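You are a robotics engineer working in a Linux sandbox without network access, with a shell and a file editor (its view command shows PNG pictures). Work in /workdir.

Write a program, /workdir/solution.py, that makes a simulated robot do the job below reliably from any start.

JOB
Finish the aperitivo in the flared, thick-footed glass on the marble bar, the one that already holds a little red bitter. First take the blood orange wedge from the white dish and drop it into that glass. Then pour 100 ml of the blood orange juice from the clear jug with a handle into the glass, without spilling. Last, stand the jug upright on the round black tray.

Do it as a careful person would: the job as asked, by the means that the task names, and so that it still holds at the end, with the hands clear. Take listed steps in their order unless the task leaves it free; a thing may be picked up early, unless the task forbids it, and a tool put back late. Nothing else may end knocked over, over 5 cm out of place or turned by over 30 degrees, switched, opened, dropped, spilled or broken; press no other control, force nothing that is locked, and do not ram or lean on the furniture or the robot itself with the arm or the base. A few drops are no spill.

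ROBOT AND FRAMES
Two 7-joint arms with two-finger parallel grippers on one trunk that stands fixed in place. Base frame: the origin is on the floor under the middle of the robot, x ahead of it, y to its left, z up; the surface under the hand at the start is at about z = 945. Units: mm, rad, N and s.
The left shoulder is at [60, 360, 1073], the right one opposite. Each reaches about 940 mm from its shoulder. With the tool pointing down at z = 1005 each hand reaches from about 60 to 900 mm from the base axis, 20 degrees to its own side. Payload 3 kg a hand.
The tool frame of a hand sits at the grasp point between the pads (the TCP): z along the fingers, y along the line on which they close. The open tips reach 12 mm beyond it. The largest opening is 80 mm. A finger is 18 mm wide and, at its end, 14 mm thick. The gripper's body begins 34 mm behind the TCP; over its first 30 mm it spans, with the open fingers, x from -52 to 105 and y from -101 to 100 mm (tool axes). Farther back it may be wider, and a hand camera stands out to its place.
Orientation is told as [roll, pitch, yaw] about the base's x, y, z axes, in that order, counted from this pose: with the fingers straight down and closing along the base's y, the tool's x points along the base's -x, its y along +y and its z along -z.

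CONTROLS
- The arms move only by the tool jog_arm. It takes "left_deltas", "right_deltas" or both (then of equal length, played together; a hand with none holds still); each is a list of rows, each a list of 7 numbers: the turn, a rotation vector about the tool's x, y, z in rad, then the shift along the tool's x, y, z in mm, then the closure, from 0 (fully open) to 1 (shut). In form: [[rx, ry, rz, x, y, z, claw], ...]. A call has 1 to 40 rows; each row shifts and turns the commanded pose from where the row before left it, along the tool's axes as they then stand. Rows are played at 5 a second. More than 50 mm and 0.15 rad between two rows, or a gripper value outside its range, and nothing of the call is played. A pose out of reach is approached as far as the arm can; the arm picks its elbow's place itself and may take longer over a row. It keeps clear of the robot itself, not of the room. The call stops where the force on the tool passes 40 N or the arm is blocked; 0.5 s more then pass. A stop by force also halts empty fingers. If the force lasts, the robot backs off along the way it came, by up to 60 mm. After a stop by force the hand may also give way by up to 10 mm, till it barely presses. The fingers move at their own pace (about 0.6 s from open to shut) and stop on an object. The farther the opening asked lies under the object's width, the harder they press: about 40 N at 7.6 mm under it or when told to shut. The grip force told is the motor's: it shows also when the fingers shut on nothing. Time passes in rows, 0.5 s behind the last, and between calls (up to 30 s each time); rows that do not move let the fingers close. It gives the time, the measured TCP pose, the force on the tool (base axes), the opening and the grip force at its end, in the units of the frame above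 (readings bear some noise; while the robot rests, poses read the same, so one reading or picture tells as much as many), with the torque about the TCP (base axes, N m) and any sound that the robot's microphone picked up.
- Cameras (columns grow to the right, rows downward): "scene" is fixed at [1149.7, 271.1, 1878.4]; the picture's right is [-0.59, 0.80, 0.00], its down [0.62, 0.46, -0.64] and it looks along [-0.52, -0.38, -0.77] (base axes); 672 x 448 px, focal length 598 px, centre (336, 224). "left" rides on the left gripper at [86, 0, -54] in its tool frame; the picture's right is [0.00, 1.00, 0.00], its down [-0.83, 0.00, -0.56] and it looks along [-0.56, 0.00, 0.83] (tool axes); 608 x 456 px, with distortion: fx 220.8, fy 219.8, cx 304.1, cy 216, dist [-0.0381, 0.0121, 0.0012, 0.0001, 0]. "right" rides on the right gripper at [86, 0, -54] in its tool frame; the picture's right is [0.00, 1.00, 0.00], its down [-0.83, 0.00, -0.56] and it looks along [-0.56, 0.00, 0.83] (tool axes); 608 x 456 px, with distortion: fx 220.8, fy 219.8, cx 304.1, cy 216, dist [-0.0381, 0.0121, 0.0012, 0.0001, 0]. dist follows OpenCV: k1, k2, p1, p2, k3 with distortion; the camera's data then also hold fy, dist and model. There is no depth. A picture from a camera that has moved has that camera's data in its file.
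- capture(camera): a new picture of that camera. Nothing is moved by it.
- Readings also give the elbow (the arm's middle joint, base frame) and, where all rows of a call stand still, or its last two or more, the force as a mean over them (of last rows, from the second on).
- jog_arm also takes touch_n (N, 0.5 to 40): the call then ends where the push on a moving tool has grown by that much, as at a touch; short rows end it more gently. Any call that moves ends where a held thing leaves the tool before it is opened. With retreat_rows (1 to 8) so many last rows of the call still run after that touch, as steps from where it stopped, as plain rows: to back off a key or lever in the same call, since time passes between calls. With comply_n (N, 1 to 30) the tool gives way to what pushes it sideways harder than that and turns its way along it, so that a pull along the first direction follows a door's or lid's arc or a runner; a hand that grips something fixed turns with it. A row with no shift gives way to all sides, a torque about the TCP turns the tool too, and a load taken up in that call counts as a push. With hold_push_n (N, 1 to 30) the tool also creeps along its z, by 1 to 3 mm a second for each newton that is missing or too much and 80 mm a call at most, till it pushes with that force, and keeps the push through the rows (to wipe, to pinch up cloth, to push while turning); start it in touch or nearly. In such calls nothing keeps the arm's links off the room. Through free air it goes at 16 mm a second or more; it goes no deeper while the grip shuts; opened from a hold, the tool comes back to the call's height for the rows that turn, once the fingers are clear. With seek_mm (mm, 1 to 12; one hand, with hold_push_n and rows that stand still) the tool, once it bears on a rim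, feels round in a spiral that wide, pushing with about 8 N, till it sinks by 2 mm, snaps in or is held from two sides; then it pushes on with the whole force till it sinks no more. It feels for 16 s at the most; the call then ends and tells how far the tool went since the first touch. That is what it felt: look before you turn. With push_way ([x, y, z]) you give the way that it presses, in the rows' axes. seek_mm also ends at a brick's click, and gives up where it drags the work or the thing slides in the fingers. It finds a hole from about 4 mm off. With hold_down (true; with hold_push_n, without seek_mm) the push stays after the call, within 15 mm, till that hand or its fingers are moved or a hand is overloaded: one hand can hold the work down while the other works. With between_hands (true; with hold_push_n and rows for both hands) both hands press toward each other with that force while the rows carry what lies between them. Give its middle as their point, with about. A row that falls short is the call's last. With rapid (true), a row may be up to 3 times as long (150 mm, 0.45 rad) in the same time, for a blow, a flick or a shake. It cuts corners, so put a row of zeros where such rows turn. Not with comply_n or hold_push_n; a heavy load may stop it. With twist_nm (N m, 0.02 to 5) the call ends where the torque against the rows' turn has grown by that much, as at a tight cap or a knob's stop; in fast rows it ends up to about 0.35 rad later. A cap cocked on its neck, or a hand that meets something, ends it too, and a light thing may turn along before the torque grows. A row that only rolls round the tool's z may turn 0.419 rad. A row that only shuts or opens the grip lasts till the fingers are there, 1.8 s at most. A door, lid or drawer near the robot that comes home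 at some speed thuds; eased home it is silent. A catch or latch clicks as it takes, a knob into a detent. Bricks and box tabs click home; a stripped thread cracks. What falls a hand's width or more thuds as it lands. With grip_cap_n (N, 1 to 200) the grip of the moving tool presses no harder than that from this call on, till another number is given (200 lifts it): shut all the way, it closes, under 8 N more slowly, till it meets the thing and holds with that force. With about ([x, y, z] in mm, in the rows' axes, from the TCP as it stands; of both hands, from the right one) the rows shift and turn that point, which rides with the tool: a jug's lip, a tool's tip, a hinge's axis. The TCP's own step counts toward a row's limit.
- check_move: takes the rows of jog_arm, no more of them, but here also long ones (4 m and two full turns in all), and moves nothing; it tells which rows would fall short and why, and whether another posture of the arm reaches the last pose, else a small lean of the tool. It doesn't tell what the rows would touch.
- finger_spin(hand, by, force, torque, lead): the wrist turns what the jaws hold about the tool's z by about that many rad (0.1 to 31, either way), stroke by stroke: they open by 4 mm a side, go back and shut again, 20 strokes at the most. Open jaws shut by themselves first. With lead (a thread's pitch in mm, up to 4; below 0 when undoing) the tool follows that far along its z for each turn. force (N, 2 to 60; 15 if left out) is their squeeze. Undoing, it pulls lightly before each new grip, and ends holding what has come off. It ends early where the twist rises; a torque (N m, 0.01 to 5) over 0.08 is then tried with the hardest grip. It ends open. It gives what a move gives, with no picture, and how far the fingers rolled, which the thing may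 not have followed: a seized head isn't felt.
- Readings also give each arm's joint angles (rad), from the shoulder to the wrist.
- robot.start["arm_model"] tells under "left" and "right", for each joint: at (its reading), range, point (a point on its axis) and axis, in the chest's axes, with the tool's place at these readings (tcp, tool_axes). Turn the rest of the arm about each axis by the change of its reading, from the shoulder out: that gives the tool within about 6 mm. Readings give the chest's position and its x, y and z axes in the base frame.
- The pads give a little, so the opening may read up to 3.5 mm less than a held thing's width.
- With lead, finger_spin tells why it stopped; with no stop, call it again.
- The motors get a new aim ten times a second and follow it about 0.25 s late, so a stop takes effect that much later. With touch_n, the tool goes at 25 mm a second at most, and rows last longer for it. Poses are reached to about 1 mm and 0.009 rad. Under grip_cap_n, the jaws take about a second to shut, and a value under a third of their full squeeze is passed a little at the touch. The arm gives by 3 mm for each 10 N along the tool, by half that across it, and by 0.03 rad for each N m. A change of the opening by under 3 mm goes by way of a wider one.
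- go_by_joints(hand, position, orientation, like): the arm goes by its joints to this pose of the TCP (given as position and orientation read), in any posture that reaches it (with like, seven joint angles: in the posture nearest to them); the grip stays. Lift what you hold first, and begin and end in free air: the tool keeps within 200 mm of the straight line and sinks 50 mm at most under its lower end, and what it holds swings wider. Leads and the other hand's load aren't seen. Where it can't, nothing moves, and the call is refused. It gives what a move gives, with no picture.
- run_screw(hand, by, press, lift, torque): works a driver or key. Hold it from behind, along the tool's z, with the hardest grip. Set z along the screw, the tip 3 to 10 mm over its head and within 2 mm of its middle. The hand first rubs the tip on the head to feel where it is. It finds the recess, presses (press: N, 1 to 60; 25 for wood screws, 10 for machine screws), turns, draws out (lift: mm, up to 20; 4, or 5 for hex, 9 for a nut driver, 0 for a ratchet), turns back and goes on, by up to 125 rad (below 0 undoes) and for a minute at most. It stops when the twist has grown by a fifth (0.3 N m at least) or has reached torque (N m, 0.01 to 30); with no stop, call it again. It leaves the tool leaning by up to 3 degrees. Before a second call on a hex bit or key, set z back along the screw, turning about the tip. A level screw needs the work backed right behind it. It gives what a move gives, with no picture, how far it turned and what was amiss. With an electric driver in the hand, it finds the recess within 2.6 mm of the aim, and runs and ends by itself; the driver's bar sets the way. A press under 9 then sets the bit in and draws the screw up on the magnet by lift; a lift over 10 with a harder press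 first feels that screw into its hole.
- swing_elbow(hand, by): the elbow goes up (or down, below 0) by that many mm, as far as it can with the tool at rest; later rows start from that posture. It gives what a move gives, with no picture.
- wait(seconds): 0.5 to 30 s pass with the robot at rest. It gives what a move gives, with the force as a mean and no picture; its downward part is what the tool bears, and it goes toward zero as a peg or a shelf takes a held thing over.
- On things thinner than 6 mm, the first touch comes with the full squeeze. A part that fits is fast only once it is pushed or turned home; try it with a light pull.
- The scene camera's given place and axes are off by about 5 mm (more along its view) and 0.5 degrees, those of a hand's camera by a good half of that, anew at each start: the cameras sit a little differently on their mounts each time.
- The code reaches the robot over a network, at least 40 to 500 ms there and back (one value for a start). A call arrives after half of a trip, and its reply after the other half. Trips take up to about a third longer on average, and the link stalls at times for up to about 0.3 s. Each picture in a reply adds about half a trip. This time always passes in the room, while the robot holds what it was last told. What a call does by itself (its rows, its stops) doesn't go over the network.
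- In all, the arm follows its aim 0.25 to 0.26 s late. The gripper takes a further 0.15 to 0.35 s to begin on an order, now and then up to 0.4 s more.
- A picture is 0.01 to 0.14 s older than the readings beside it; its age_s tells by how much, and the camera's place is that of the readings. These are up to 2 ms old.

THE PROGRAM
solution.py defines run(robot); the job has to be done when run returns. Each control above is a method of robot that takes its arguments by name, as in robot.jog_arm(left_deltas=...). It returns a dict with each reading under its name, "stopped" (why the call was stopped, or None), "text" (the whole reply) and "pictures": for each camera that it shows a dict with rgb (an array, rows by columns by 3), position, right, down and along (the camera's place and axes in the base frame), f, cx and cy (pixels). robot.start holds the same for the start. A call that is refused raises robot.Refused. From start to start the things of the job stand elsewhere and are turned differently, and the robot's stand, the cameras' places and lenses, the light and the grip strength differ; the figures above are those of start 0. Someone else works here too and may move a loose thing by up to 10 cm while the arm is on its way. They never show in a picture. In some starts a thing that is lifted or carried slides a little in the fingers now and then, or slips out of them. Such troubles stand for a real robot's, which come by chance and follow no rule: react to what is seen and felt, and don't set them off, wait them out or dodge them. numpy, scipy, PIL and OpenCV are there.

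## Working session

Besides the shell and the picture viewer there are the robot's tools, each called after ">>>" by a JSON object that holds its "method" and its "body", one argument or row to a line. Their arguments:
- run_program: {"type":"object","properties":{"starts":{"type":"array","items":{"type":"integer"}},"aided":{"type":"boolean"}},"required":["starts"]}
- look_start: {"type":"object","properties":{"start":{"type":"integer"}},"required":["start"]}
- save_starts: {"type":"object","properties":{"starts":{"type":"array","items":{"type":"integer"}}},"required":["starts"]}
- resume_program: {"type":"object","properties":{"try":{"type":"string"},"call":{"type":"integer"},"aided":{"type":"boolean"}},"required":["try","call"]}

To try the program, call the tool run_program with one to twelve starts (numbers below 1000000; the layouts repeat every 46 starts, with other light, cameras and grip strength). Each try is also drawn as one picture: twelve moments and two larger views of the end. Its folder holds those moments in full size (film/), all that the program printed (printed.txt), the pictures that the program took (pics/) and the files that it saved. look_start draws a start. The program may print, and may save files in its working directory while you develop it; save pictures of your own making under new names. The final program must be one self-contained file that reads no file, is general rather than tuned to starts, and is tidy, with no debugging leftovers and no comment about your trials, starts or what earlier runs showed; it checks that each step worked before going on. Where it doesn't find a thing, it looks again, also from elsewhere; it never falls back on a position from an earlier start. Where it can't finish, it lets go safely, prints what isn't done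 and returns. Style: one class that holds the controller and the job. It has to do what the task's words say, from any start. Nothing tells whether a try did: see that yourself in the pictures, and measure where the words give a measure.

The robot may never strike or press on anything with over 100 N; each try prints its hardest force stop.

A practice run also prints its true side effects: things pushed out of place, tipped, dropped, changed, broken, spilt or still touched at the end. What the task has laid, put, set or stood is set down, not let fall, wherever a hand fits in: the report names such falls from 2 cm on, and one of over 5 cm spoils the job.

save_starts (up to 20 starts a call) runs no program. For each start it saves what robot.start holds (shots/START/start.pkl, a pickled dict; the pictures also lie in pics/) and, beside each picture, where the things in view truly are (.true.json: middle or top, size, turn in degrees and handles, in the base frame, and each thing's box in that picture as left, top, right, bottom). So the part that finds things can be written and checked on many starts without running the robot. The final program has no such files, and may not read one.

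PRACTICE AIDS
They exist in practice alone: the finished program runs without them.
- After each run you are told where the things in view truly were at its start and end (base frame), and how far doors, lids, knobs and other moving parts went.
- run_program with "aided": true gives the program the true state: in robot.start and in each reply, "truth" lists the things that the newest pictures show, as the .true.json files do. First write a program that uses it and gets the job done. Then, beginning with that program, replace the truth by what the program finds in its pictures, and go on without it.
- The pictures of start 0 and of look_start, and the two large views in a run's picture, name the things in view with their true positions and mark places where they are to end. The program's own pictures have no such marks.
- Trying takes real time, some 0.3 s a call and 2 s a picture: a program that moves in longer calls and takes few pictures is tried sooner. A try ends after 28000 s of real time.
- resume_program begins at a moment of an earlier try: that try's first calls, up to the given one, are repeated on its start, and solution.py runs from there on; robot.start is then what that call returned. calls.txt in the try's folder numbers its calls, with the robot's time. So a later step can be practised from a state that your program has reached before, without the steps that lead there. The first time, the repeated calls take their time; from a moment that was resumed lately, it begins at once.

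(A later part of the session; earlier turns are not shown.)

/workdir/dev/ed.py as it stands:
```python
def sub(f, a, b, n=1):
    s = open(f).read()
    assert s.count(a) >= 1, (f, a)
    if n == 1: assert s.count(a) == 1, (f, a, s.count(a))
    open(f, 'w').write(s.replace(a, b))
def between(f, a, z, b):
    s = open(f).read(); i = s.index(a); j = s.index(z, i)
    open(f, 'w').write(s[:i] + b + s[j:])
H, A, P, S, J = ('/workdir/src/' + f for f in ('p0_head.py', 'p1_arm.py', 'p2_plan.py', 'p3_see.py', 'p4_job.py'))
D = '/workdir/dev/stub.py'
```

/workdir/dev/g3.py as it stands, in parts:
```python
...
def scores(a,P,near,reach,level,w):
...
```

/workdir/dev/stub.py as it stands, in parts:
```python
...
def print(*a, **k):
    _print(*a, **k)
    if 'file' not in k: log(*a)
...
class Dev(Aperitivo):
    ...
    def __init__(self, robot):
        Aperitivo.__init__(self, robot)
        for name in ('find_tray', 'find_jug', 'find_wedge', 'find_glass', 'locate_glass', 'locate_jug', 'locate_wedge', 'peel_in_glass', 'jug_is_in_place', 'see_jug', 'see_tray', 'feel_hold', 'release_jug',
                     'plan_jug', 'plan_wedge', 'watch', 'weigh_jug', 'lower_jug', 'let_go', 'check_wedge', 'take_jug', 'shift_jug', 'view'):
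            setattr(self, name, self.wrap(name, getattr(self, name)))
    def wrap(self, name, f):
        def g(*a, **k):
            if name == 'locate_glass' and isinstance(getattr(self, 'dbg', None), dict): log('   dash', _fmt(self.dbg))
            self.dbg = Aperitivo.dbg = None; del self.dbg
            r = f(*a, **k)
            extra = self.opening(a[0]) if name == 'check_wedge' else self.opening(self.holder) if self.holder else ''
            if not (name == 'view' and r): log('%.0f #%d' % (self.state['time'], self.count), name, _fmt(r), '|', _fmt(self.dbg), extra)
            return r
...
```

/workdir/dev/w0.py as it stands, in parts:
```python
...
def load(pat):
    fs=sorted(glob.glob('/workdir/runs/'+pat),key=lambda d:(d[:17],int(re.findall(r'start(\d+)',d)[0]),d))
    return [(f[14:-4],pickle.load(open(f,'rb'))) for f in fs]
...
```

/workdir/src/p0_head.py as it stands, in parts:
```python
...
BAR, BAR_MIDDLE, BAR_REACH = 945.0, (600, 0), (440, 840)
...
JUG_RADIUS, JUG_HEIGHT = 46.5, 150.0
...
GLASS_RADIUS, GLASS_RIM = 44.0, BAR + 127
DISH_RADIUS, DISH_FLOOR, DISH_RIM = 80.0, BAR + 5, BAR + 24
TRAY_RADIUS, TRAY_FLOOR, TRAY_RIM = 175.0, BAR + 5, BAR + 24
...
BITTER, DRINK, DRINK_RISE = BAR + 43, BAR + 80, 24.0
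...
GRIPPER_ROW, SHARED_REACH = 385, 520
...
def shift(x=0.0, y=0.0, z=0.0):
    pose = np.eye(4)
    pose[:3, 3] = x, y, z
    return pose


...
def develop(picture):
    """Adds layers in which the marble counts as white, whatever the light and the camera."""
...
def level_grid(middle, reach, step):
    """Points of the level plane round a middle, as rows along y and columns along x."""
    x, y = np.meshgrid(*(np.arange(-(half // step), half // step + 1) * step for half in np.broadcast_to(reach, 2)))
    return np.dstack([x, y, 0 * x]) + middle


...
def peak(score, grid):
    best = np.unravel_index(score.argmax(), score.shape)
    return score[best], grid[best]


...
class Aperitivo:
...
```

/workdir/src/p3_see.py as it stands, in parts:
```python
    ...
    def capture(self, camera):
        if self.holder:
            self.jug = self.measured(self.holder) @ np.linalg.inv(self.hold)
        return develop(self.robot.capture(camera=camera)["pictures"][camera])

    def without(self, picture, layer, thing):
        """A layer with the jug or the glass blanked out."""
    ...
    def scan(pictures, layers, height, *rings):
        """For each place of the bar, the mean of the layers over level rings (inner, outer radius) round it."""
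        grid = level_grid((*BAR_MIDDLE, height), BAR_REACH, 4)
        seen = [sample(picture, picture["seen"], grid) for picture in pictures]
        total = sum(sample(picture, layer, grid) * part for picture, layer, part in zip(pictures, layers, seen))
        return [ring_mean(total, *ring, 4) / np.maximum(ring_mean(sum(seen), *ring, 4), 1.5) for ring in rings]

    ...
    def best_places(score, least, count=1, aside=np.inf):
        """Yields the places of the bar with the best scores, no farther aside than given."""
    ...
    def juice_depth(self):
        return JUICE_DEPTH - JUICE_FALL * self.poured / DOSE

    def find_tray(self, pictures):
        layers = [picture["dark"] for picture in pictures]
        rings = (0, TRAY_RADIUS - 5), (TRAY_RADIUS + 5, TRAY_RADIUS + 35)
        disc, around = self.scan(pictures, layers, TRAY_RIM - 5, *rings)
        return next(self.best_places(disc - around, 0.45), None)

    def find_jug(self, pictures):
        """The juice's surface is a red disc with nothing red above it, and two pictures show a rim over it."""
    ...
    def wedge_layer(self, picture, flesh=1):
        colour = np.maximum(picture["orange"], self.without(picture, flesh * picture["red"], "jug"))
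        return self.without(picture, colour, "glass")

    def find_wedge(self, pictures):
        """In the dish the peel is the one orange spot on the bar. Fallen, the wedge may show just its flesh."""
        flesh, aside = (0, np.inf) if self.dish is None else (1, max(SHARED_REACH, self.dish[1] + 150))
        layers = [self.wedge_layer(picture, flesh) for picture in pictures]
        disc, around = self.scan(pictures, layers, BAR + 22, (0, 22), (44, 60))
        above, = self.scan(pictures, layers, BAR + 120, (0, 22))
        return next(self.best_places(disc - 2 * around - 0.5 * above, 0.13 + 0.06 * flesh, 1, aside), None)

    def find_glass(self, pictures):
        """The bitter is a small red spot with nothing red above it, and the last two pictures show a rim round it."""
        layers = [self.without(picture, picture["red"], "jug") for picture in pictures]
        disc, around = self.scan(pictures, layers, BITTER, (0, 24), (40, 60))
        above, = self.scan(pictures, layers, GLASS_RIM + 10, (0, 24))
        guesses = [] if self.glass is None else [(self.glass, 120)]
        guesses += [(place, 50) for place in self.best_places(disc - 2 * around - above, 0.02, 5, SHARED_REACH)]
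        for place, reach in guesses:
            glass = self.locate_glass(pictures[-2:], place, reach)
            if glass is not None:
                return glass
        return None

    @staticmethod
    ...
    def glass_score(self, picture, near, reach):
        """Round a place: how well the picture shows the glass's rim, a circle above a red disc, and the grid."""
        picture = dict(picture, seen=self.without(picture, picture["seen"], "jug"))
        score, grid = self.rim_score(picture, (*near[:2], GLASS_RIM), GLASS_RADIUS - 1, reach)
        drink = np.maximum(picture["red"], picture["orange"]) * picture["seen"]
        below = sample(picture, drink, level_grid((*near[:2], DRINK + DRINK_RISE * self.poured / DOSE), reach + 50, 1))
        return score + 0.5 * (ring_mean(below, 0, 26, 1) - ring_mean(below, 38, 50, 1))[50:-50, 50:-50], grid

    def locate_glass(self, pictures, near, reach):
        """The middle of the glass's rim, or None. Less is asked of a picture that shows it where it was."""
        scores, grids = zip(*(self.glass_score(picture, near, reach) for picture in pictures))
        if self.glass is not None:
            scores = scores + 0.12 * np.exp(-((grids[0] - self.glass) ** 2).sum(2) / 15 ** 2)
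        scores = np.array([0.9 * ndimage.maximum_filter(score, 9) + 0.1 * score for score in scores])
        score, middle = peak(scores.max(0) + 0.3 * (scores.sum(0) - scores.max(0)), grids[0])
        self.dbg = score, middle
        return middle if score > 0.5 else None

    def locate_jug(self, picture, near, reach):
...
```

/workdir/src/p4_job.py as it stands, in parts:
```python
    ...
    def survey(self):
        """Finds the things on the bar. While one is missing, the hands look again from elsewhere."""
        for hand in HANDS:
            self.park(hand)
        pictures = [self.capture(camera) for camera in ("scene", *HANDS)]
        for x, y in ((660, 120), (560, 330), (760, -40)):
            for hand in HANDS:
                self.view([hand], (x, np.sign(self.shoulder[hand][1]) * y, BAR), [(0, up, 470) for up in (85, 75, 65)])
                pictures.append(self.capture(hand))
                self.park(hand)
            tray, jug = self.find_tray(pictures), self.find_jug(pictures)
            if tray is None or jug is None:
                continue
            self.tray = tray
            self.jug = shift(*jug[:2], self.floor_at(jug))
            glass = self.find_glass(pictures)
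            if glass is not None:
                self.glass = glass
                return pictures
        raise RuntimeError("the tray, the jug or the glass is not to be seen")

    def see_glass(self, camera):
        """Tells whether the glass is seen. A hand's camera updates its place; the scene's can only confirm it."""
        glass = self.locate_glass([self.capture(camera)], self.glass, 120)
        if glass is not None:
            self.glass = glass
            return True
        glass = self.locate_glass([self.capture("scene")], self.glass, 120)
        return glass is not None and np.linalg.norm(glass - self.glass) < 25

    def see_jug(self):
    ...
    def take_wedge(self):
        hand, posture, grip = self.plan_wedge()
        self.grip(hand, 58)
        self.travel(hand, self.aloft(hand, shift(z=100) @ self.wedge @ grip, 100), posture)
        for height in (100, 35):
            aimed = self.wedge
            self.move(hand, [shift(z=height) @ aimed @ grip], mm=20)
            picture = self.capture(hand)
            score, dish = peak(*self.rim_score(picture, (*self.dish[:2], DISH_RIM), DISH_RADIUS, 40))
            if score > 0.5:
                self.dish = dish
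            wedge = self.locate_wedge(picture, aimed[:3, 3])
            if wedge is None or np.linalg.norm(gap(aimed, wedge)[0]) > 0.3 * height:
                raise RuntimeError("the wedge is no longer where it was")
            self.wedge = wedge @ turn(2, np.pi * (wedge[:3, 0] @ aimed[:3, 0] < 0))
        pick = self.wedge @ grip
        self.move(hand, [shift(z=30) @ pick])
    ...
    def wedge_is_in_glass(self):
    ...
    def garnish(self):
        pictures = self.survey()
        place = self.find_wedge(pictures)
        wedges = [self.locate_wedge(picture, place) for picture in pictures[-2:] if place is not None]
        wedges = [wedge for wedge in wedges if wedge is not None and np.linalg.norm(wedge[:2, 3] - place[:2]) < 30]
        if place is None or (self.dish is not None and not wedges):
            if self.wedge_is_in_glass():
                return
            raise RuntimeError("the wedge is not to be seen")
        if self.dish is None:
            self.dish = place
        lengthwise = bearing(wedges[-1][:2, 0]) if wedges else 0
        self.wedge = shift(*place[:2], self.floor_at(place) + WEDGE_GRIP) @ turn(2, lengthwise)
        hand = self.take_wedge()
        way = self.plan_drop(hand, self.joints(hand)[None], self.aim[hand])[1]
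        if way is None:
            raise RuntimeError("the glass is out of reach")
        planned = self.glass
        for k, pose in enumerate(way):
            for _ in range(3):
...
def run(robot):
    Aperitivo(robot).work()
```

```bash
cd /workdir/dev; cat > u0.py <<'E'
import json,glob,os,re
from PIL import Image
from mont import mont
exec(''.join(open('/workdir/src/'+f).read() for f in ('p0_head.py','p1_arm.py','p2_plan.py','p3_see.py')))
np.set_printoptions(precision=2,suppress=True,linewidth=200)
def pic(f):
    j=json.load(open(f[:-4]+'.json'))
    p={k:(np.array(v,float) if isinstance(v,list) else v) for k,v in j.items()}
    p['rgb']=np.array(Image.open(f).convert('RGB'))
    return p
def mk():
    a=Aperitivo.__new__(Aperitivo);a.jug=a.glass=a.tray=a.dish=a.wedge=a.holder=None;a.poured=0.0
    return a
def pics(run): return [f for f in sorted(glob.glob(f'/workdir/runs/{run}/pics/*.png')) if not os.path.basename(f).startswith('000')]
E
cat ../runs/030_start126/pics/008_right.json; cat mont.py; cat > u1.py <<'E'
from u0 import *
fs=pics('030_start126');P=[develop(pic(f)) for f in fs[:7]]
a=mk();a.tray=a.find_tray(P[:5]);a.jug=shift(*a.find_jug(P[:5]));print(a.tray,a.jug[:3,3])
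pictures=P[:5]
layers = [a.without(picture, picture["red"], "jug") for picture in pictures]
disc, around = a.scan(pictures, layers, BITTER, (0, 24), (40, 60))
above, = a.scan(pictures, layers, GLASS_RIM + 10, (0, 24))
for place in a.best_places(disc - 2 * around - above, 0.02, 5, SHARED_REACH):
    s=Aperitivo.dbg; g=a.locate_glass(pictures[-2:],place,50); print(place,s,g,a.dbg,[peak(*a.glass_score(p,place,50)) for p in pictures[-2:]]); del a.dbg
print('wedge',a.find_wedge(pictures),Aperitivo.dbg)
im=np.vstack([np.hstack([p['rgb'] for p in P[3:5]]),np.hstack([p['rgb'] for p in P[5:7]])])
Image.fromarray(im).save('/tmp/a.png')
E
python u1.py
```

```text
{"position": [622.3, -135.3, 1413.7], "right": [0.3697, -0.9291, -0.001], "down": [-0.9259, -0.3683, -0.0847], "along": [0.0784, 0.0322, -0.9964], "f": 220.8, "cx": 304.1, "cy": 216.0, "fy": 219.8, "dist": [-0.0381, 0.0121, 0.0012, 0.0001, 0], "model": "radial", "age_s": 0.017}from PIL import Image, ImageDraw
import sys
def mont(files,out,cols=3,scale=1.0,labels=None):
    ims=[Image.open(f).convert('RGB') if isinstance(f,str) else Image.fromarray(f) for f in files]
    ims=[i.resize((int(i.width*scale),int(i.height*scale)),Image.LANCZOS) for i in ims]
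    w=max(i.width for i in ims);h=max(i.height for i in ims)
    rows=(len(ims)+cols-1)//cols
    M=Image.new('RGB',(w*cols,h*rows))
    for k,i in enumerate(ims):
        if labels: ImageDraw.Draw(i).text((3,3),str(labels[k]),fill=(0,255,0))
        M.paste(i,((k%cols)*w,(k//cols)*h))
    M.save(out)
[ 572. -536.  945.] [ 684. -256.  945.]
[612.  20. 945.] 0.15127088 [ 607.   46. 1072.] (np.float32(0.5316903), array([ 607.,   46., 1072.])) [(np.float32(0.49139246), array([ 611.,   -8., 1072.])), (np.float32(0.5678412), array([ 608.,   43., 1072.]))]
[908.  24. 945.] 0.10783606 [ 894.   20. 1072.] (np.float32(0.9907698), array([ 894.,   20., 1072.])) [(np.float32(0.7346971), array([ 892.,   26., 1072.])), (np.float32(0.794953), array([ 894.,   15., 1072.]))]
[864.  56. 945.] 0.044551007 [ 894.   20. 1072.] (np.float32(0.9907698), array([ 894.,   20., 1072.])) [(np.float32(0.7346971), array([ 892.,   26., 1072.])), (np.float32(0.794953), array([ 894.,   15., 1072.]))]
wedge [620.  24. 945.] 0.39365283
```

View /tmp/a.png

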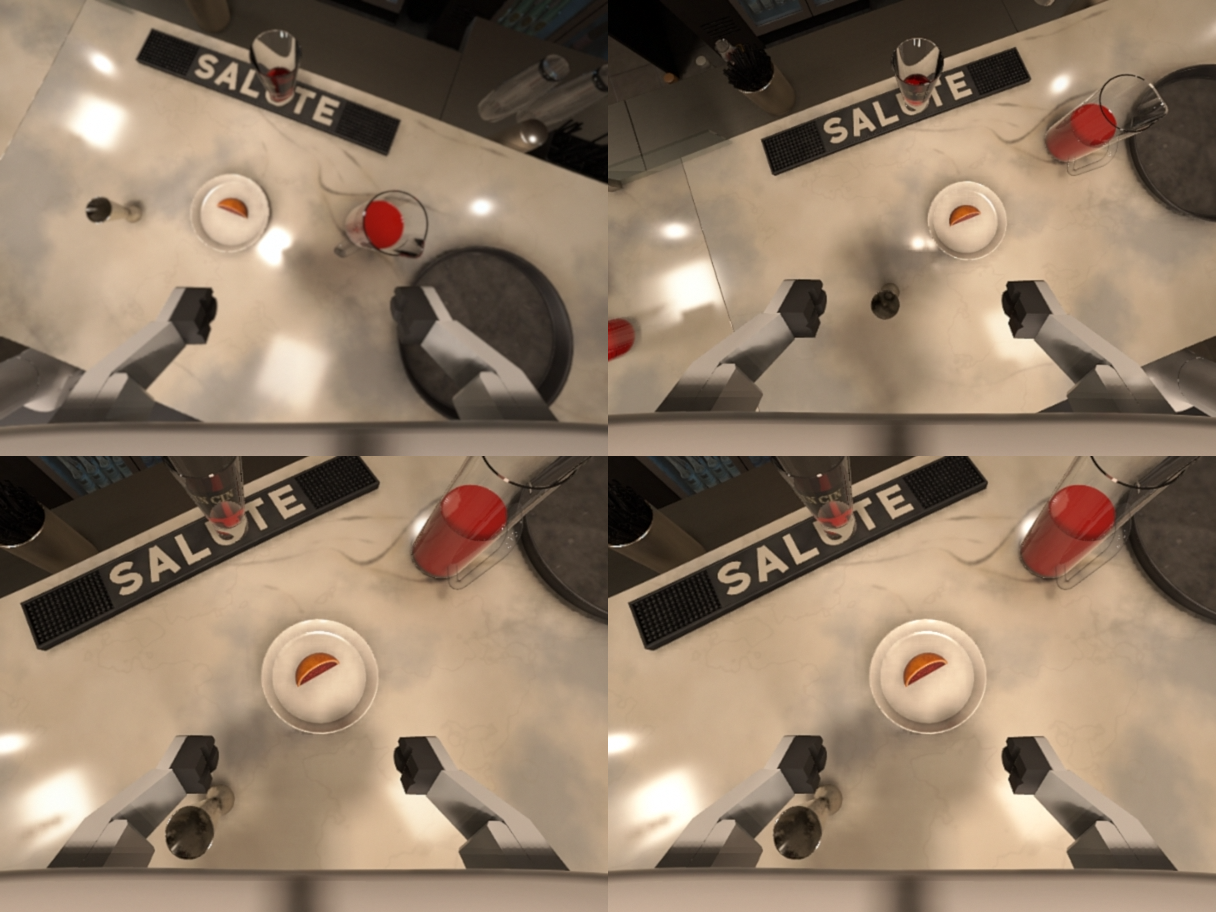

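```bash
cd /workdir; ls shots | tr '\n' ' '; ls shots/0 shots/0/pics 2>/dev/null; nproc; cd dev; cat >> u0.py <<'E'
def truth(start):
    t={}
    for f in glob.glob(f'/workdir/shots/{start%46}/**/*.true.json',recursive=True):
        j=json.load(open(f)); j=j.get('things',j) if isinstance(j,dict) else j
        for k in j: t[k['name']]=k
    return t
def surveys(run):
    fs=pics(run);cams=[re.findall(r'_(\w+)\.png',os.path.basename(f))[0] for f in fs]
    for k in range(len(fs)-4):
        if cams[k:k+5]==['scene','right','left','right','left']:
            P=[pic(f) for f in fs[k:k+5]]
            if P[3]['position'][2]>1350 and P[4]['position'][2]>1350 and P[3]['along'][2]<-0.85: yield os.path.basename(fs[k])[:3],[develop(p) for p in P]
E
cat > u2.py <<'E'
from u0 import *
from multiprocessing import Pool
def one(run):
    out=[];start=int(run.split('start')[1]);t=truth(start);G=np.array(t['rocks glass']['centre'][:2]);W=np.array(t['blood orange wedge']['centre'][:2])
    S=list(surveys(run))
    for n,(k,pictures) in enumerate(S):
        if n not in (0,len(S)-1): continue
        a=mk();a.poured=1.0 if n and int(k)>70 else 0;a.tray=a.find_tray(pictures);j=a.find_jug(pictures)
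        if j is None: out.append((run,k,'nojug'));continue
        a.jug=shift(*j)
        layers = [a.without(picture, picture["red"], "jug") for picture in pictures]
        disc, around = a.scan(pictures, layers, BITTER, (0, 24), (40, 60))
        above, = a.scan(pictures, layers, GLASS_RIM + 10, (0, 24))
        c=[]
        for place in a.best_places(disc - 2 * around - above, 0.02, 5, SHARED_REACH):
            s=Aperitivo.dbg; a.locate_glass(pictures[-2:],place,50); c.append(('T' if np.linalg.norm(a.dbg[1][:2]-G)<15 else 'w' if np.linalg.norm(a.dbg[1][:2]-W)<80 else 'f',round(float(s),2),round(float(a.dbg[0]),2))); del a.dbg
        w=a.find_wedge(pictures) if n==0 else None
        out.append((run,k,c,None if w is None else (round(np.linalg.norm(w[:2]-W)),round(float(Aperitivo.dbg),2))))
    return out
runs=[os.path.basename(r) for r in sorted(glob.glob('/workdir/runs/0[23]*')) if int(os.path.basename(r)[:3])>=20]
with Pool(4) as p:
    for o in p.imap(one,runs):
        for x in o: print(*x,flush=True)
E
timeout 570 python u2.py
```

```text
0 1 10 11 12 13 14 15 16 17 18 19 2 20 21 22 23 24 25 26 27 28 29 3 30 31 32 33 34 35 36 37 38 39 4 40 41 42 43 44 45 46 47 48 49 5 50 51 52 53 54 55 56 57 58 59 6 7 8 9 shots/0:
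pics
start.pkl

shots/0/pics:
000_left.json
000_left.png
000_left.true.json
000_right.json
000_right.png
000_right.true.json
000_scene.json
000_scene.png
000_scene.true.json
2
021_start12 003 [('T', 0.1, 1.08), ('w', 0.09, 0.51)] (2, 0.51)
021_start12 122 [('f', 0.12, 0.2), ('T', 0.1, 1.6), ('f', 0.05, 0.2)] None
021_start13 003 [('T', 0.14, 1.06), ('w', 0.1, 0.55)] (4, 0.45)
021_start13 305 [('T', 0.11, 1.58), ('f', 0.07, 0.21), ('f', 0.05, 0.77)] None
021_start16 003 [('T', 0.18, 1.08), ('w', 0.1, 0.69)] (6, 0.47)
021_start16 152 [('T', 0.05, 1.54), ('T', 0.04, 1.47), ('f', 0.04, 0.35)] None
021_start18 003 [('T', 0.31, 1.2), ('w', 0.11, 0.64)] (4, 0.5)
021_start18 145 [('f', 0.12, 0.18), ('T', 0.09, 1.47), ('f', 0.08, 0.36)] None
021_start2 003 [('T', 0.14, 0.95), ('w', 0.11, 0.48)] (7, 0.43)
021_start2 142 [('T', 0.16, 1.05), ('f', 0.07, 0.25)] None
021_start24 004 [('T', 0.27, 1.12), ('w', 0.14, 0.41)] (12, 0.48)
021_start24 145 [('f', 0.13, 0.2), ('T', 0.1, 1.14)] None
021_start36 003 [('w', 0.1, 0.49), ('T', 0.07, 0.84)] (4, 0.4)
021_start36 281 [('T', 0.15, 1.19), ('T', 0.02, 1.21)] None
021_start4 003 [('T', 0.23, 1.06), ('w', 0.09, 0.65)] (8, 0.59)
021_start4 144 [('T', 0.14, 1.53), ('f', 0.08, 0.21)] None
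021_start44 003 [('T', 0.22, 1.1), ('w', 0.09, 0.55)] (2, 0.49)
021_start44 221 [('T', 0.27, 1.08)] None
021_start6 003 [('T', 0.29, 1.13), ('w', 0.12, 0.6), ('w', 0.05, 0.6)] (7, 0.48)
021_start6 125 [('T', 0.2, 1.61), ('f', 0.16, 0.54), ('f', 0.13, 0.21), ('f', 0.07, 0.21)] None
021_start7 003 [('T', 0.29, 1.29), ('w', 0.07, 0.67), ('w', 0.03, 0.61)] (1, 0.46)
021_start7 144 [('f', 0.1, 0.2), ('T', 0.08, 1.6), ('f', 0.03, 0.33)] None
021_start9 003 [('T', 0.16, 1.04), ('w', 0.08, 0.37)] (5, 0.51)
021_start9 257 [('T', 0.19, 1.31), ('f', 0.02, 0.44)] None
022_start46 003 [('T', 0.23, 1.09), ('w', 0.09, 0.6)] (6, 0.45)
022_start46 130 [('f', 0.12, 0.19), ('T', 0.08, 1.55)] None
022_start47 003 [('T', 0.14, 1.06), ('w', 0.09, 0.59)] (1, 0.4)
022_start47 153 [('f', 0.09, 0.19), ('T', 0.06, 1.21)] None
022_start49 003 [('T', 0.16, 1.02), ('w', 0.07, 0.68)] (4, 0.46)
022_start49 179 [('f', 0.04, 0.21), ('f', 0.03, 0.18)] None
022_start51 004 [('T', 0.22, 1.06), ('w', 0.11, 0.38)] (4, 0.5)
022_start51 156 [('f', 0.1, 0.21), ('T', 0.1, 1.33), ('f', 0.1, 0.23)] None
022_start52 003 [('T', 0.22, 1.03), ('w', 0.06, 0.57)] (2, 0.42)
022_start52 132 [('T', 0.15, 1.61), ('f', 0.1, 0.45), ('f', 0.06, 0.21)] None
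022_start54 003 [('T', 0.15, 1.01), ('w', 0.13, 0.69), ('T', 0.02, 1.01)] (3, 0.6)
022_start54 154 [('T', 0.21, 1.57), ('f', 0.08, 0.45), ('f', 0.08, 0.2), ('f', 0.04, 0.3)] None
022_start55 003 [('T', 0.25, 1.04), ('w', 0.18, 0.29)] (5, 0.39)
022_start55 152 [('T', 0.19, 1.45), ('f', 0.13, 0.34), ('f', 0.1, 0.21)] None
022_start56 003 [('T', 0.12, 1.05), ('w', 0.1, 0.65)] (6, 0.59)
022_start56 130 [('T', 0.17, 1.54), ('f', 0.07, 0.2), ('T', 0.06, 1.5)] None
022_start59 003 [('T', 0.14, 1.05), ('w', 0.05, 0.59), ('w', 0.04, 0.59)] (1, 0.47)
022_start59 187 [('T', 0.05, 1.32), ('f', 0.02, 0.2)] None
022_start70 003 [('T', 0.27, 1.04), ('w', 0.09, 0.44), ('w', 0.04, 0.32)] (16, 0.44)
022_start70 129 [('f', 0.11, 0.2), ('T', 0.06, 1.51), ('f', 0.03, 0.21)] None
022_start82 003 [('T', 0.15, 0.98), ('w', 0.1, 0.51), ('w', 0.03, 0.51)] (4, 0.36)
022_start82 155 [('T', 0.17, 1.54), ('T', 0.05, 1.54), ('f', 0.03, 0.24)] None
022_start90 003 [('T', 0.16, 1.05), ('w', 0.06, 0.54), ('w', 0.03, 0.5)] (4, 0.44)
022_start90 124 nojug
026_start36 003 [('w', 0.1, 0.49), ('T', 0.08, 0.92)] (4, 0.4)
026_start36 177 [('T', 0.13, 1.34), ('T', 0.12, 1.06)] None
026_start44 003 [('T', 0.21, 1.08), ('w', 0.09, 0.55)] (2, 0.49)
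026_start44 117 [('f', 0.16, 0.2), ('f', 0.11, 0.26), ('T', 0.07, 1.57)] None
026_start47 003 [('T', 0.15, 1.05), ('w', 0.09, 0.59)] (1, 0.4)
026_start47 154 [('f', 0.07, 0.19), ('T', 0.05, 1.38)] None
026_start49 003 [('T', 0.16, 1.04), ('w', 0.07, 0.69)] (4, 0.46)
026_start49 148 [('f', 0.12, 0.2)] None
026_start59 003 [('T', 0.15, 1.1), ('w', 0.04, 0.58), ('w', 0.04, 0.58)] (1, 0.47)
026_start59 147 [('T', 0.05, 1.39), ('f', 0.03, 0.2)] None
026_start90 003 [('T', 0.16, 1.06), ('w', 0.06, 0.54), ('w', 0.03, 0.5)] (4, 0.45)
026_start90 134 [('f', 0.1, 0.17), ('T', 0.06, 1.56), ('f', 0.05, 0.2)] None
028_start0 003 [('T', 0.25, 1.11), ('w', 0.07, 0.61)] (4, 0.43)
028_start0 185 [('T', 0.09, 0.76), ('f', 0.05, 0.2), ('f', 0.03, 0.25)] None
028_start1 003 [('T', 0.14, 1.12), ('w', 0.11, 0.65)] (3, 0.45)
028_start1 155 [('f', 0.27, 0.61), ('T', 0.14, 1.07)] None
028_start2 003 [('T', 0.15, 1.0), ('w', 0.12, 0.5)] (7, 0.43)
028_start2 213 [('T', 0.18, 0.99), ('f', 0.07, 0.23)] None
028_start20 003 [('T', 0.25, 1.26), ('w', 0.11, 0.66)] (9, 0.61)
028_start20 254 [('T', 0.12, 1.53), ('f', 0.09, 0.36)] None
028_start25 003 [('T', 0.28, 1.28), ('w', 0.07, 0.65)] (4, 0.5)
028_start25 155 [('T', 0.27, 1.17), ('f', 0.25, 0.55), ('f', 0.02, 0.47)] None
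028_start31 003 [('T', 0.17, 1.03), ('w', 0.1, 0.52), ('w', 0.02, 0.52)] (7, 0.45)
028_start31 176 [('T', 0.14, 1.5), ('f', 0.09, 0.2), ('f', 0.06, 0.39)] None
028_start33 003 [('T', 0.13, 0.98), ('w', 0.07, 0.53), ('w', 0.02, 0.42)] (2, 0.43)
028_start33 186 [('T', 0.18, 1.1)] None
028_start5 003 [('T', 0.25, 1.06), ('w', 0.06, 0.46), ('w', 0.04, 0.41), ('w', 0.03, 0.43)] (5, 0.49)
028_start5 185 [('f', 0.08, 0.19)] None
028_start6 003 [('T', 0.3, 1.12), ('w', 0.12, 0.6), ('w', 0.05, 0.6), ('T', 0.02, 0.54)] (7, 0.48)
028_start6 086 [('T', 0.28, 1.04), ('f', 0.14, 0.34), ('f', 0.02, 0.38)] None
028_start7 003 [('T', 0.29, 1.29), ('w', 0.07, 0.66), ('w', 0.03, 0.6)] (1, 0.46)
028_start7 249 [('f', 0.1, 0.25), ('T', 0.08, 1.64), ('f', 0.03, 0.32)] None
029_start1 003 [('T', 0.14, 1.08), ('w', 0.11, 0.65)] (3, 0.45)
029_start1 208 [('T', 0.07, 1.4), ('f', 0.05, 0.21), ('f', 0.03, 0.34)] None
029_start25 003 [('T', 0.28, 1.27), ('w', 0.07, 0.66)] (4, 0.5)
029_start25 214 [('f', 0.17, 0.23), ('f', 0.08, 0.27), ('T', 0.02, 1.59)] None
029_start33 003 [('T', 0.13, 1.01), ('w', 0.07, 0.55), ('w', 0.02, 0.41)] (2, 0.42)
029_start33 165 [('T', 0.12, 1.49), ('f', 0.12, 0.19), ('T', 0.06, 1.49)] None
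029_start6 003 [('T', 0.29, 1.1), ('w', 0.12, 0.62), ('w', 0.05, 0.62)] (7, 0.48)
029_start6 085 [('T', 0.28, 1.04), ('f', 0.14, 0.42)] None
030_start118 003 [('T', 0.15, 1.06), ('w', 0.09, 0.66)] (6, 0.57)
030_start118 166 [('T', 0.11, 1.42), ('f', 0.04, 0.33)] None
030_start119 003 [('T', 0.21, 1.29), ('w', 0.11, 0.59)] (1, 0.54)
030_start119 160 [('f', 0.12, 0.22), ('f', 0.1, 0.17)] None
030_start120 003 [('T', 0.15, 1.04), ('w', 0.07, 0.52), ('T', 0.04, 1.04), ('f', 0.03, 0.53)] (2, 0.4)
030_start120 126 [('T', 0.1, 1.57), ('f', 0.08, 0.2), ('T', 0.06, 1.11)] None
030_start121 003 [('T', 0.31, 1.23), ('w', 0.04, 0.67), ('w', 0.03, 0.67)] (4, 0.41)
030_start121 158 [('T', 0.13, 1.53), ('f', 0.04, 0.52)] None
030_start122 003 [('T', 0.23, 1.06), ('w', 0.12, 0.35), ('f', 0.03, 0.47)] (1, 0.41)
030_start122 139 [('T', 0.22, 1.49), ('f', 0.11, 0.19), ('f', 0.04, 0.19)] None
030_start124 003 [('T', 0.15, 1.04), ('w', 0.08, 0.45), ('w', 0.02, 0.31), ('f', 0.02, 0.52)] (10, 0.49)
030_start124 160 [('f', 0.16, 0.52), ('T', 0.14, 1.57), ('f', 0.1, 0.2)] None
030_start126 003 [('w', 0.15, 0.53), ('T', 0.11, 0.99), ('T', 0.04, 0.99)] (7, 0.39)
030_start126 263 [('w', 0.15, 0.53), ('T', 0.09, 0.93), ('T', 0.05, 0.93)] None
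030_start127 003 [('T', 0.23, 1.17), ('w', 0.08, 0.64), ('w', 0.03, 0.64)] (2, 0.47)
030_start127 127 [('f', 0.1, 0.41), ('T', 0.09, 1.56)] None
030_start129 003 [('T', 0.29, 1.25), ('w', 0.1, 0.59)] (4, 0.45)
030_start129 153 [('f', 0.12, 0.18), ('f', 0.1, 0.27)] None
030_start130 003 [('T', 0.24, 1.26), ('w', 0.1, 0.68), ('w', 0.03, 0.68)] (6, 0.49)
030_start130 176 [('T', 0.09, 1.59), ('f', 0.09, 0.48), ('f', 0.06, 0.54)] None
030_start131 003 [('T', 0.22, 0.98), ('w', 0.09, 0.57)] (4, 0.42)
030_start131 164 [('f', 0.08, 0.25), ('T', 0.05, 0.8)] None
030_start132 003 [('T', 0.18, 1.11), ('w', 0.15, 0.66)] (6, 0.54)
030_start132 138 [('T', 0.09, 1.51), ('f', 0.07, 0.16), ('T', 0.04, 1.51)] None
```

```bash
cd /workdir/dev; python - <<'E'
from ed import *
sub(S, '''        guesses = [] if self.glass is None else [(self.glass, 120)]
        guesses += [(place, 50) for place in self.best_places(disc - 2 * around - above, 0.02, 5, SHARED_REACH)]
        for place, reach in guesses:
            glass = self.locate_glass(pictures[-2:], place, reach)
            if glass is not None:
                return glass
        return None
''', '''        spots = self.best_places(disc - 2 * around - above, 0.02, 6, SHARED_REACH)
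        guesses = [(spot, 50) for spot in spots if np.linalg.norm(spot[:2] - self.dish[:2]) > DISH_RADIUS]
        guesses += [] if self.glass is None else [(self.glass, 120)]
        fits = [self.fit_glass(pictures[-2:], *guess) for guess in guesses]
        score, glass = max(fits, key=lambda fit: fit[0], default=(0, None))
        self.dbg = [round(float(fit[0]), 2) for fit in fits]
        return glass if score > 0.65 else None
''')
sub(S, '''    def locate_glass(self, pictures, near, reach):
        """The middle of the glass's rim, or None. Less is asked of a picture that shows it where it was."""
''', '''    def fit_glass(self, pictures, near, reach):
        """The best (score, middle of the glass's rim) round a place. Where the glass was last seen counts extra."""
''')
sub(S, '''        score, middle = peak(scores.max(0) + 0.3 * (scores.sum(0) - scores.max(0)), grids[0])
        self.dbg = score, middle
        return middle if score > 0.5 else None
''', '''        return peak(scores.max(0) + 0.3 * (scores.sum(0) - scores.max(0)), grids[0])
''')
sub(S, 'flesh, aside = (0, np.inf) if self.dish is None else', 'flesh, aside = (0, np.inf) if self.wedge is None else')
sub(J, '''        glass = self.locate_glass([self.capture(camera)], self.glass, 120)
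        if glass is not None:
            self.glass = glass
            return True
        glass = self.locate_glass([self.capture("scene")], self.glass, 120)
        return glass is not None and np.linalg.norm(glass - self.glass) < 25
''', '''        score, glass = self.fit_glass([self.capture(camera)], self.glass, 120)
        if score > 0.5:
            self.glass = glass
            return True
        score, glass = self.fit_glass([self.capture("scene")], self.glass, 120)
        return score > 0.5 and np.linalg.norm(glass - self.glass) < 25
''')
sub(J, '''            if tray is None or jug is None:
                continue
            self.tray = tray
''', '''            dish = self.find_wedge(pictures) if self.wedge is None else self.dish
            if tray is None or jug is None or dish is None:
                continue
            self.tray, self.dish = tray, dish
''')
sub(J, 'raise RuntimeError("the tray, the jug or the glass is not to be seen")', 'raise RuntimeError("the tray, the jug, the wedge or the glass is not to be seen")')
sub(J, '''        if place is None or (self.dish is not None and not wedges):
            if self.wedge_is_in_glass():
                return
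            raise RuntimeError("the wedge is not to be seen")
        if self.dish is None:
            self.dish = place
''', '''        if self.wedge is not None and not wedges and self.wedge_is_in_glass():
            return
        if place is None or (self.wedge is not None and not wedges):
            raise RuntimeError("the wedge is not to be seen")
''')
sub(J, 'DISH_RADIUS, 40))', 'DISH_RADIUS, 120))')
sub(D, "'locate_glass', 'locate_jug'", "'fit_glass', 'locate_jug'")
sub(D, "name == 'locate_glass'", "name == 'fit_glass'")
E
cat > u3.py <<'E'
from u0 import *
from multiprocessing import Pool
def one(run):
    out=[];start=int(run.split('start')[1]);t=truth(start);G=np.array(t['rocks glass']['centre'][:2]);W=np.array(t['blood orange wedge']['centre'][:2]);T=np.array(t['round tray']['centre'][:2]);Jg=np.array(t['juice jug']['centre'][:2])
    k,pictures=next(surveys(run))
    a=mk();a.tray=a.find_tray(pictures)
    layers = [picture["dark"] for picture in pictures]
    disc, around = a.scan(pictures, layers, TRAY_RIM - 5, (0, TRAY_RADIUS - 5), (TRAY_RADIUS + 5, TRAY_RADIUS + 35))
    grid = level_grid((*BAR_MIDDLE, BAR), BAR_REACH, 4)
    def margin(score,true,r):
        near=np.linalg.norm(grid[...,:2]-true,axis=2)<r
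        return '%.2f/%.2f'%(score[near].max(),score[~near].max())
    s='tray '+margin(disc-around,T,150)
    layers = [picture["red"] for picture in pictures]
    disc, around = a.scan(pictures, layers, BAR + a.juice_depth(), (0, 40), (50, 70))
    above, = a.scan(pictures, layers, BAR + JUG_HEIGHT, (0, 25))
    s+=' jug '+margin(disc - around - 0.5 * above,Jg,80)
    layers=[a.wedge_layer(p,0) for p in pictures]
    disc, around = a.scan(pictures, layers, BAR + 22, (0, 22), (44, 60))
    above, = a.scan(pictures, layers, BAR + 120, (0, 22))
    s+=' wedge '+margin(disc - 2 * around - 0.5 * above,W,50)
    a.dish=a.find_wedge(pictures);a.jug=shift(*a.find_jug(pictures));g=a.find_glass(pictures)
    s+=' glass %s %s'%(None if g is None else round(np.linalg.norm(g[:2]-G)),a.dbg)
    return run+' '+s
runs=[os.path.basename(r) for r in sorted(glob.glob('/workdir/runs/0[23]*')) if int(os.path.basename(r)[:3]) in (21,22,28,30)]
with Pool(2) as p:
    for o in p.imap(one,runs): print(o,flush=True)
E
timeout 570 python u3.py
```

```text
021_start12 tray 0.87/0.42 jug 0.77/0.28 wedge 0.51/0.01 glass 6 [1.08]
021_start13 tray 0.81/0.37 jug 0.74/0.23 wedge 0.45/0.02 glass 7 [1.06]
021_start16 tray 0.84/0.43 jug 0.63/0.36 wedge 0.47/0.01 glass 3 [1.08]
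021_start18 tray 0.80/0.49 jug 0.78/0.36 wedge 0.50/0.01 glass 2 [1.2]
021_start2 tray 0.91/0.39 jug 0.73/0.36 wedge 0.43/0.02 glass 4 [0.95]
021_start24 tray 0.85/0.40 jug 0.73/0.31 wedge 0.48/0.01 glass 1 [1.12]
021_start36 tray 0.89/0.37 jug 0.78/0.35 wedge 0.40/0.02 glass 7 [0.84]
021_start4 tray 0.90/0.37 jug 0.73/0.35 wedge 0.59/0.01 glass 3 [1.06]
021_start44 tray 0.83/0.42 jug 0.75/0.28 wedge 0.49/0.01 glass 4 [1.1]
021_start6 tray 0.81/0.42 jug 0.73/0.30 wedge 0.48/0.03 glass 3 [1.13]
021_start7 tray 0.84/0.52 jug 0.58/0.36 wedge 0.46/0.06 glass 4 [1.29]
021_start9 tray 0.83/0.38 jug 0.73/0.36 wedge 0.51/0.01 glass 6 [1.04]
022_start46 tray 0.84/0.40 jug 0.58/0.26 wedge 0.45/0.00 glass 4 [1.09]
022_start47 tray 0.87/0.43 jug 0.70/0.27 wedge 0.40/0.01 glass 2 [1.06]
022_start49 tray 0.88/0.42 jug 0.66/0.36 wedge 0.46/0.01 glass 5 [1.02]
022_start51 tray 0.91/0.40 jug 0.71/0.27 wedge 0.50/0.03 glass 2 [1.06]
022_start52 tray 0.80/0.41 jug 0.68/0.33 wedge 0.42/0.01 glass 2 [1.03]
022_start54 tray 0.85/0.39 jug 0.68/0.29 wedge 0.60/0.01 glass 4 [1.01, 1.01]
022_start55 tray 0.84/0.44 jug 0.74/0.40 wedge 0.39/0.04 glass 4 [1.04]
022_start56 tray 0.87/0.42 jug 0.71/0.29 wedge 0.59/0.01 glass 1 [1.05]
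022_start59 tray 0.81/0.38 jug 0.74/0.36 wedge 0.47/0.01 glass 6 [1.05]
022_start70 tray 0.87/0.41 jug 0.69/0.29 wedge 0.44/0.03 glass 2 [1.04]
022_start82 tray 0.91/0.37 jug 0.73/0.37 wedge 0.36/0.01 glass 3 [0.98]
022_start90 tray 0.82/0.40 jug 0.69/0.34 wedge 0.44/0.01 glass 1 [1.05]
028_start0 tray 0.87/0.41 jug 0.61/0.26 wedge 0.43/0.01 glass 2 [1.11]
028_start1 tray 0.90/0.38 jug 0.75/0.29 wedge 0.45/0.01 glass 2 [1.12]
028_start2 tray 0.91/0.39 jug 0.73/0.37 wedge 0.43/0.02 glass 5 [1.0]
028_start20 tray 0.92/0.50 jug 0.73/0.38 wedge 0.61/0.03 glass 2 [1.26]
028_start25 tray 0.82/0.49 jug 0.69/0.36 wedge 0.50/0.05 glass 6 [1.28]
028_start31 tray 0.85/0.41 jug 0.73/0.28 wedge 0.45/0.02 glass 6 [1.03]
028_start33 tray 0.86/0.42 jug 0.64/0.37 wedge 0.43/0.00 glass 6 [0.98]
028_start5 tray 0.85/0.40 jug 0.70/0.26 wedge 0.49/0.03 glass 5 [1.06]
028_start6 tray 0.81/0.42 jug 0.73/0.29 wedge 0.48/0.05 glass 6 [1.12, 0.54]
028_start7 tray 0.84/0.51 jug 0.57/0.36 wedge 0.46/0.04 glass 4 [1.29]
030_start118 tray 0.88/0.42 jug 0.73/0.28 wedge 0.57/0.02 glass 2 [1.06]
030_start119 tray 0.87/0.45 jug 0.69/0.36 wedge 0.54/0.03 glass 3 [1.29]
030_start120 tray 0.82/0.42 jug 0.67/0.27 wedge 0.40/0.01 glass 3 [1.04, 1.04]
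030_start121 tray 0.82/0.47 jug 0.59/0.39 wedge 0.41/0.07 glass 4 [1.23]
030_start122 tray 0.90/0.51 jug 0.59/0.27 wedge 0.41/0.01 glass 3 [1.06]
030_start124 tray 0.88/0.40 jug 0.71/0.29 wedge 0.49/0.01 glass 1 [1.04, 0.52]
030_start126 tray 0.79/0.37 jug 0.67/0.25 wedge 0.39/0.04 glass 6 [0.99, 0.99]
030_start127 tray 0.89/0.51 jug 0.46/0.40 wedge 0.47/0.06 glass 4 [1.17]
030_start129 tray 0.86/0.51 jug 0.71/0.30 wedge 0.45/0.04 glass 1 [1.25]
030_start130 tray 0.86/0.51 jug 0.60/0.26 wedge 0.49/0.02 glass 2 [1.26]
030_start131 tray 0.88/0.41 jug 0.65/0.39 wedge 0.42/0.01 glass 5 [0.98]
030_start132 tray 0.82/0.40 jug 0.72/0.36 wedge 0.54/0.01 glass 4 [1.11]
```

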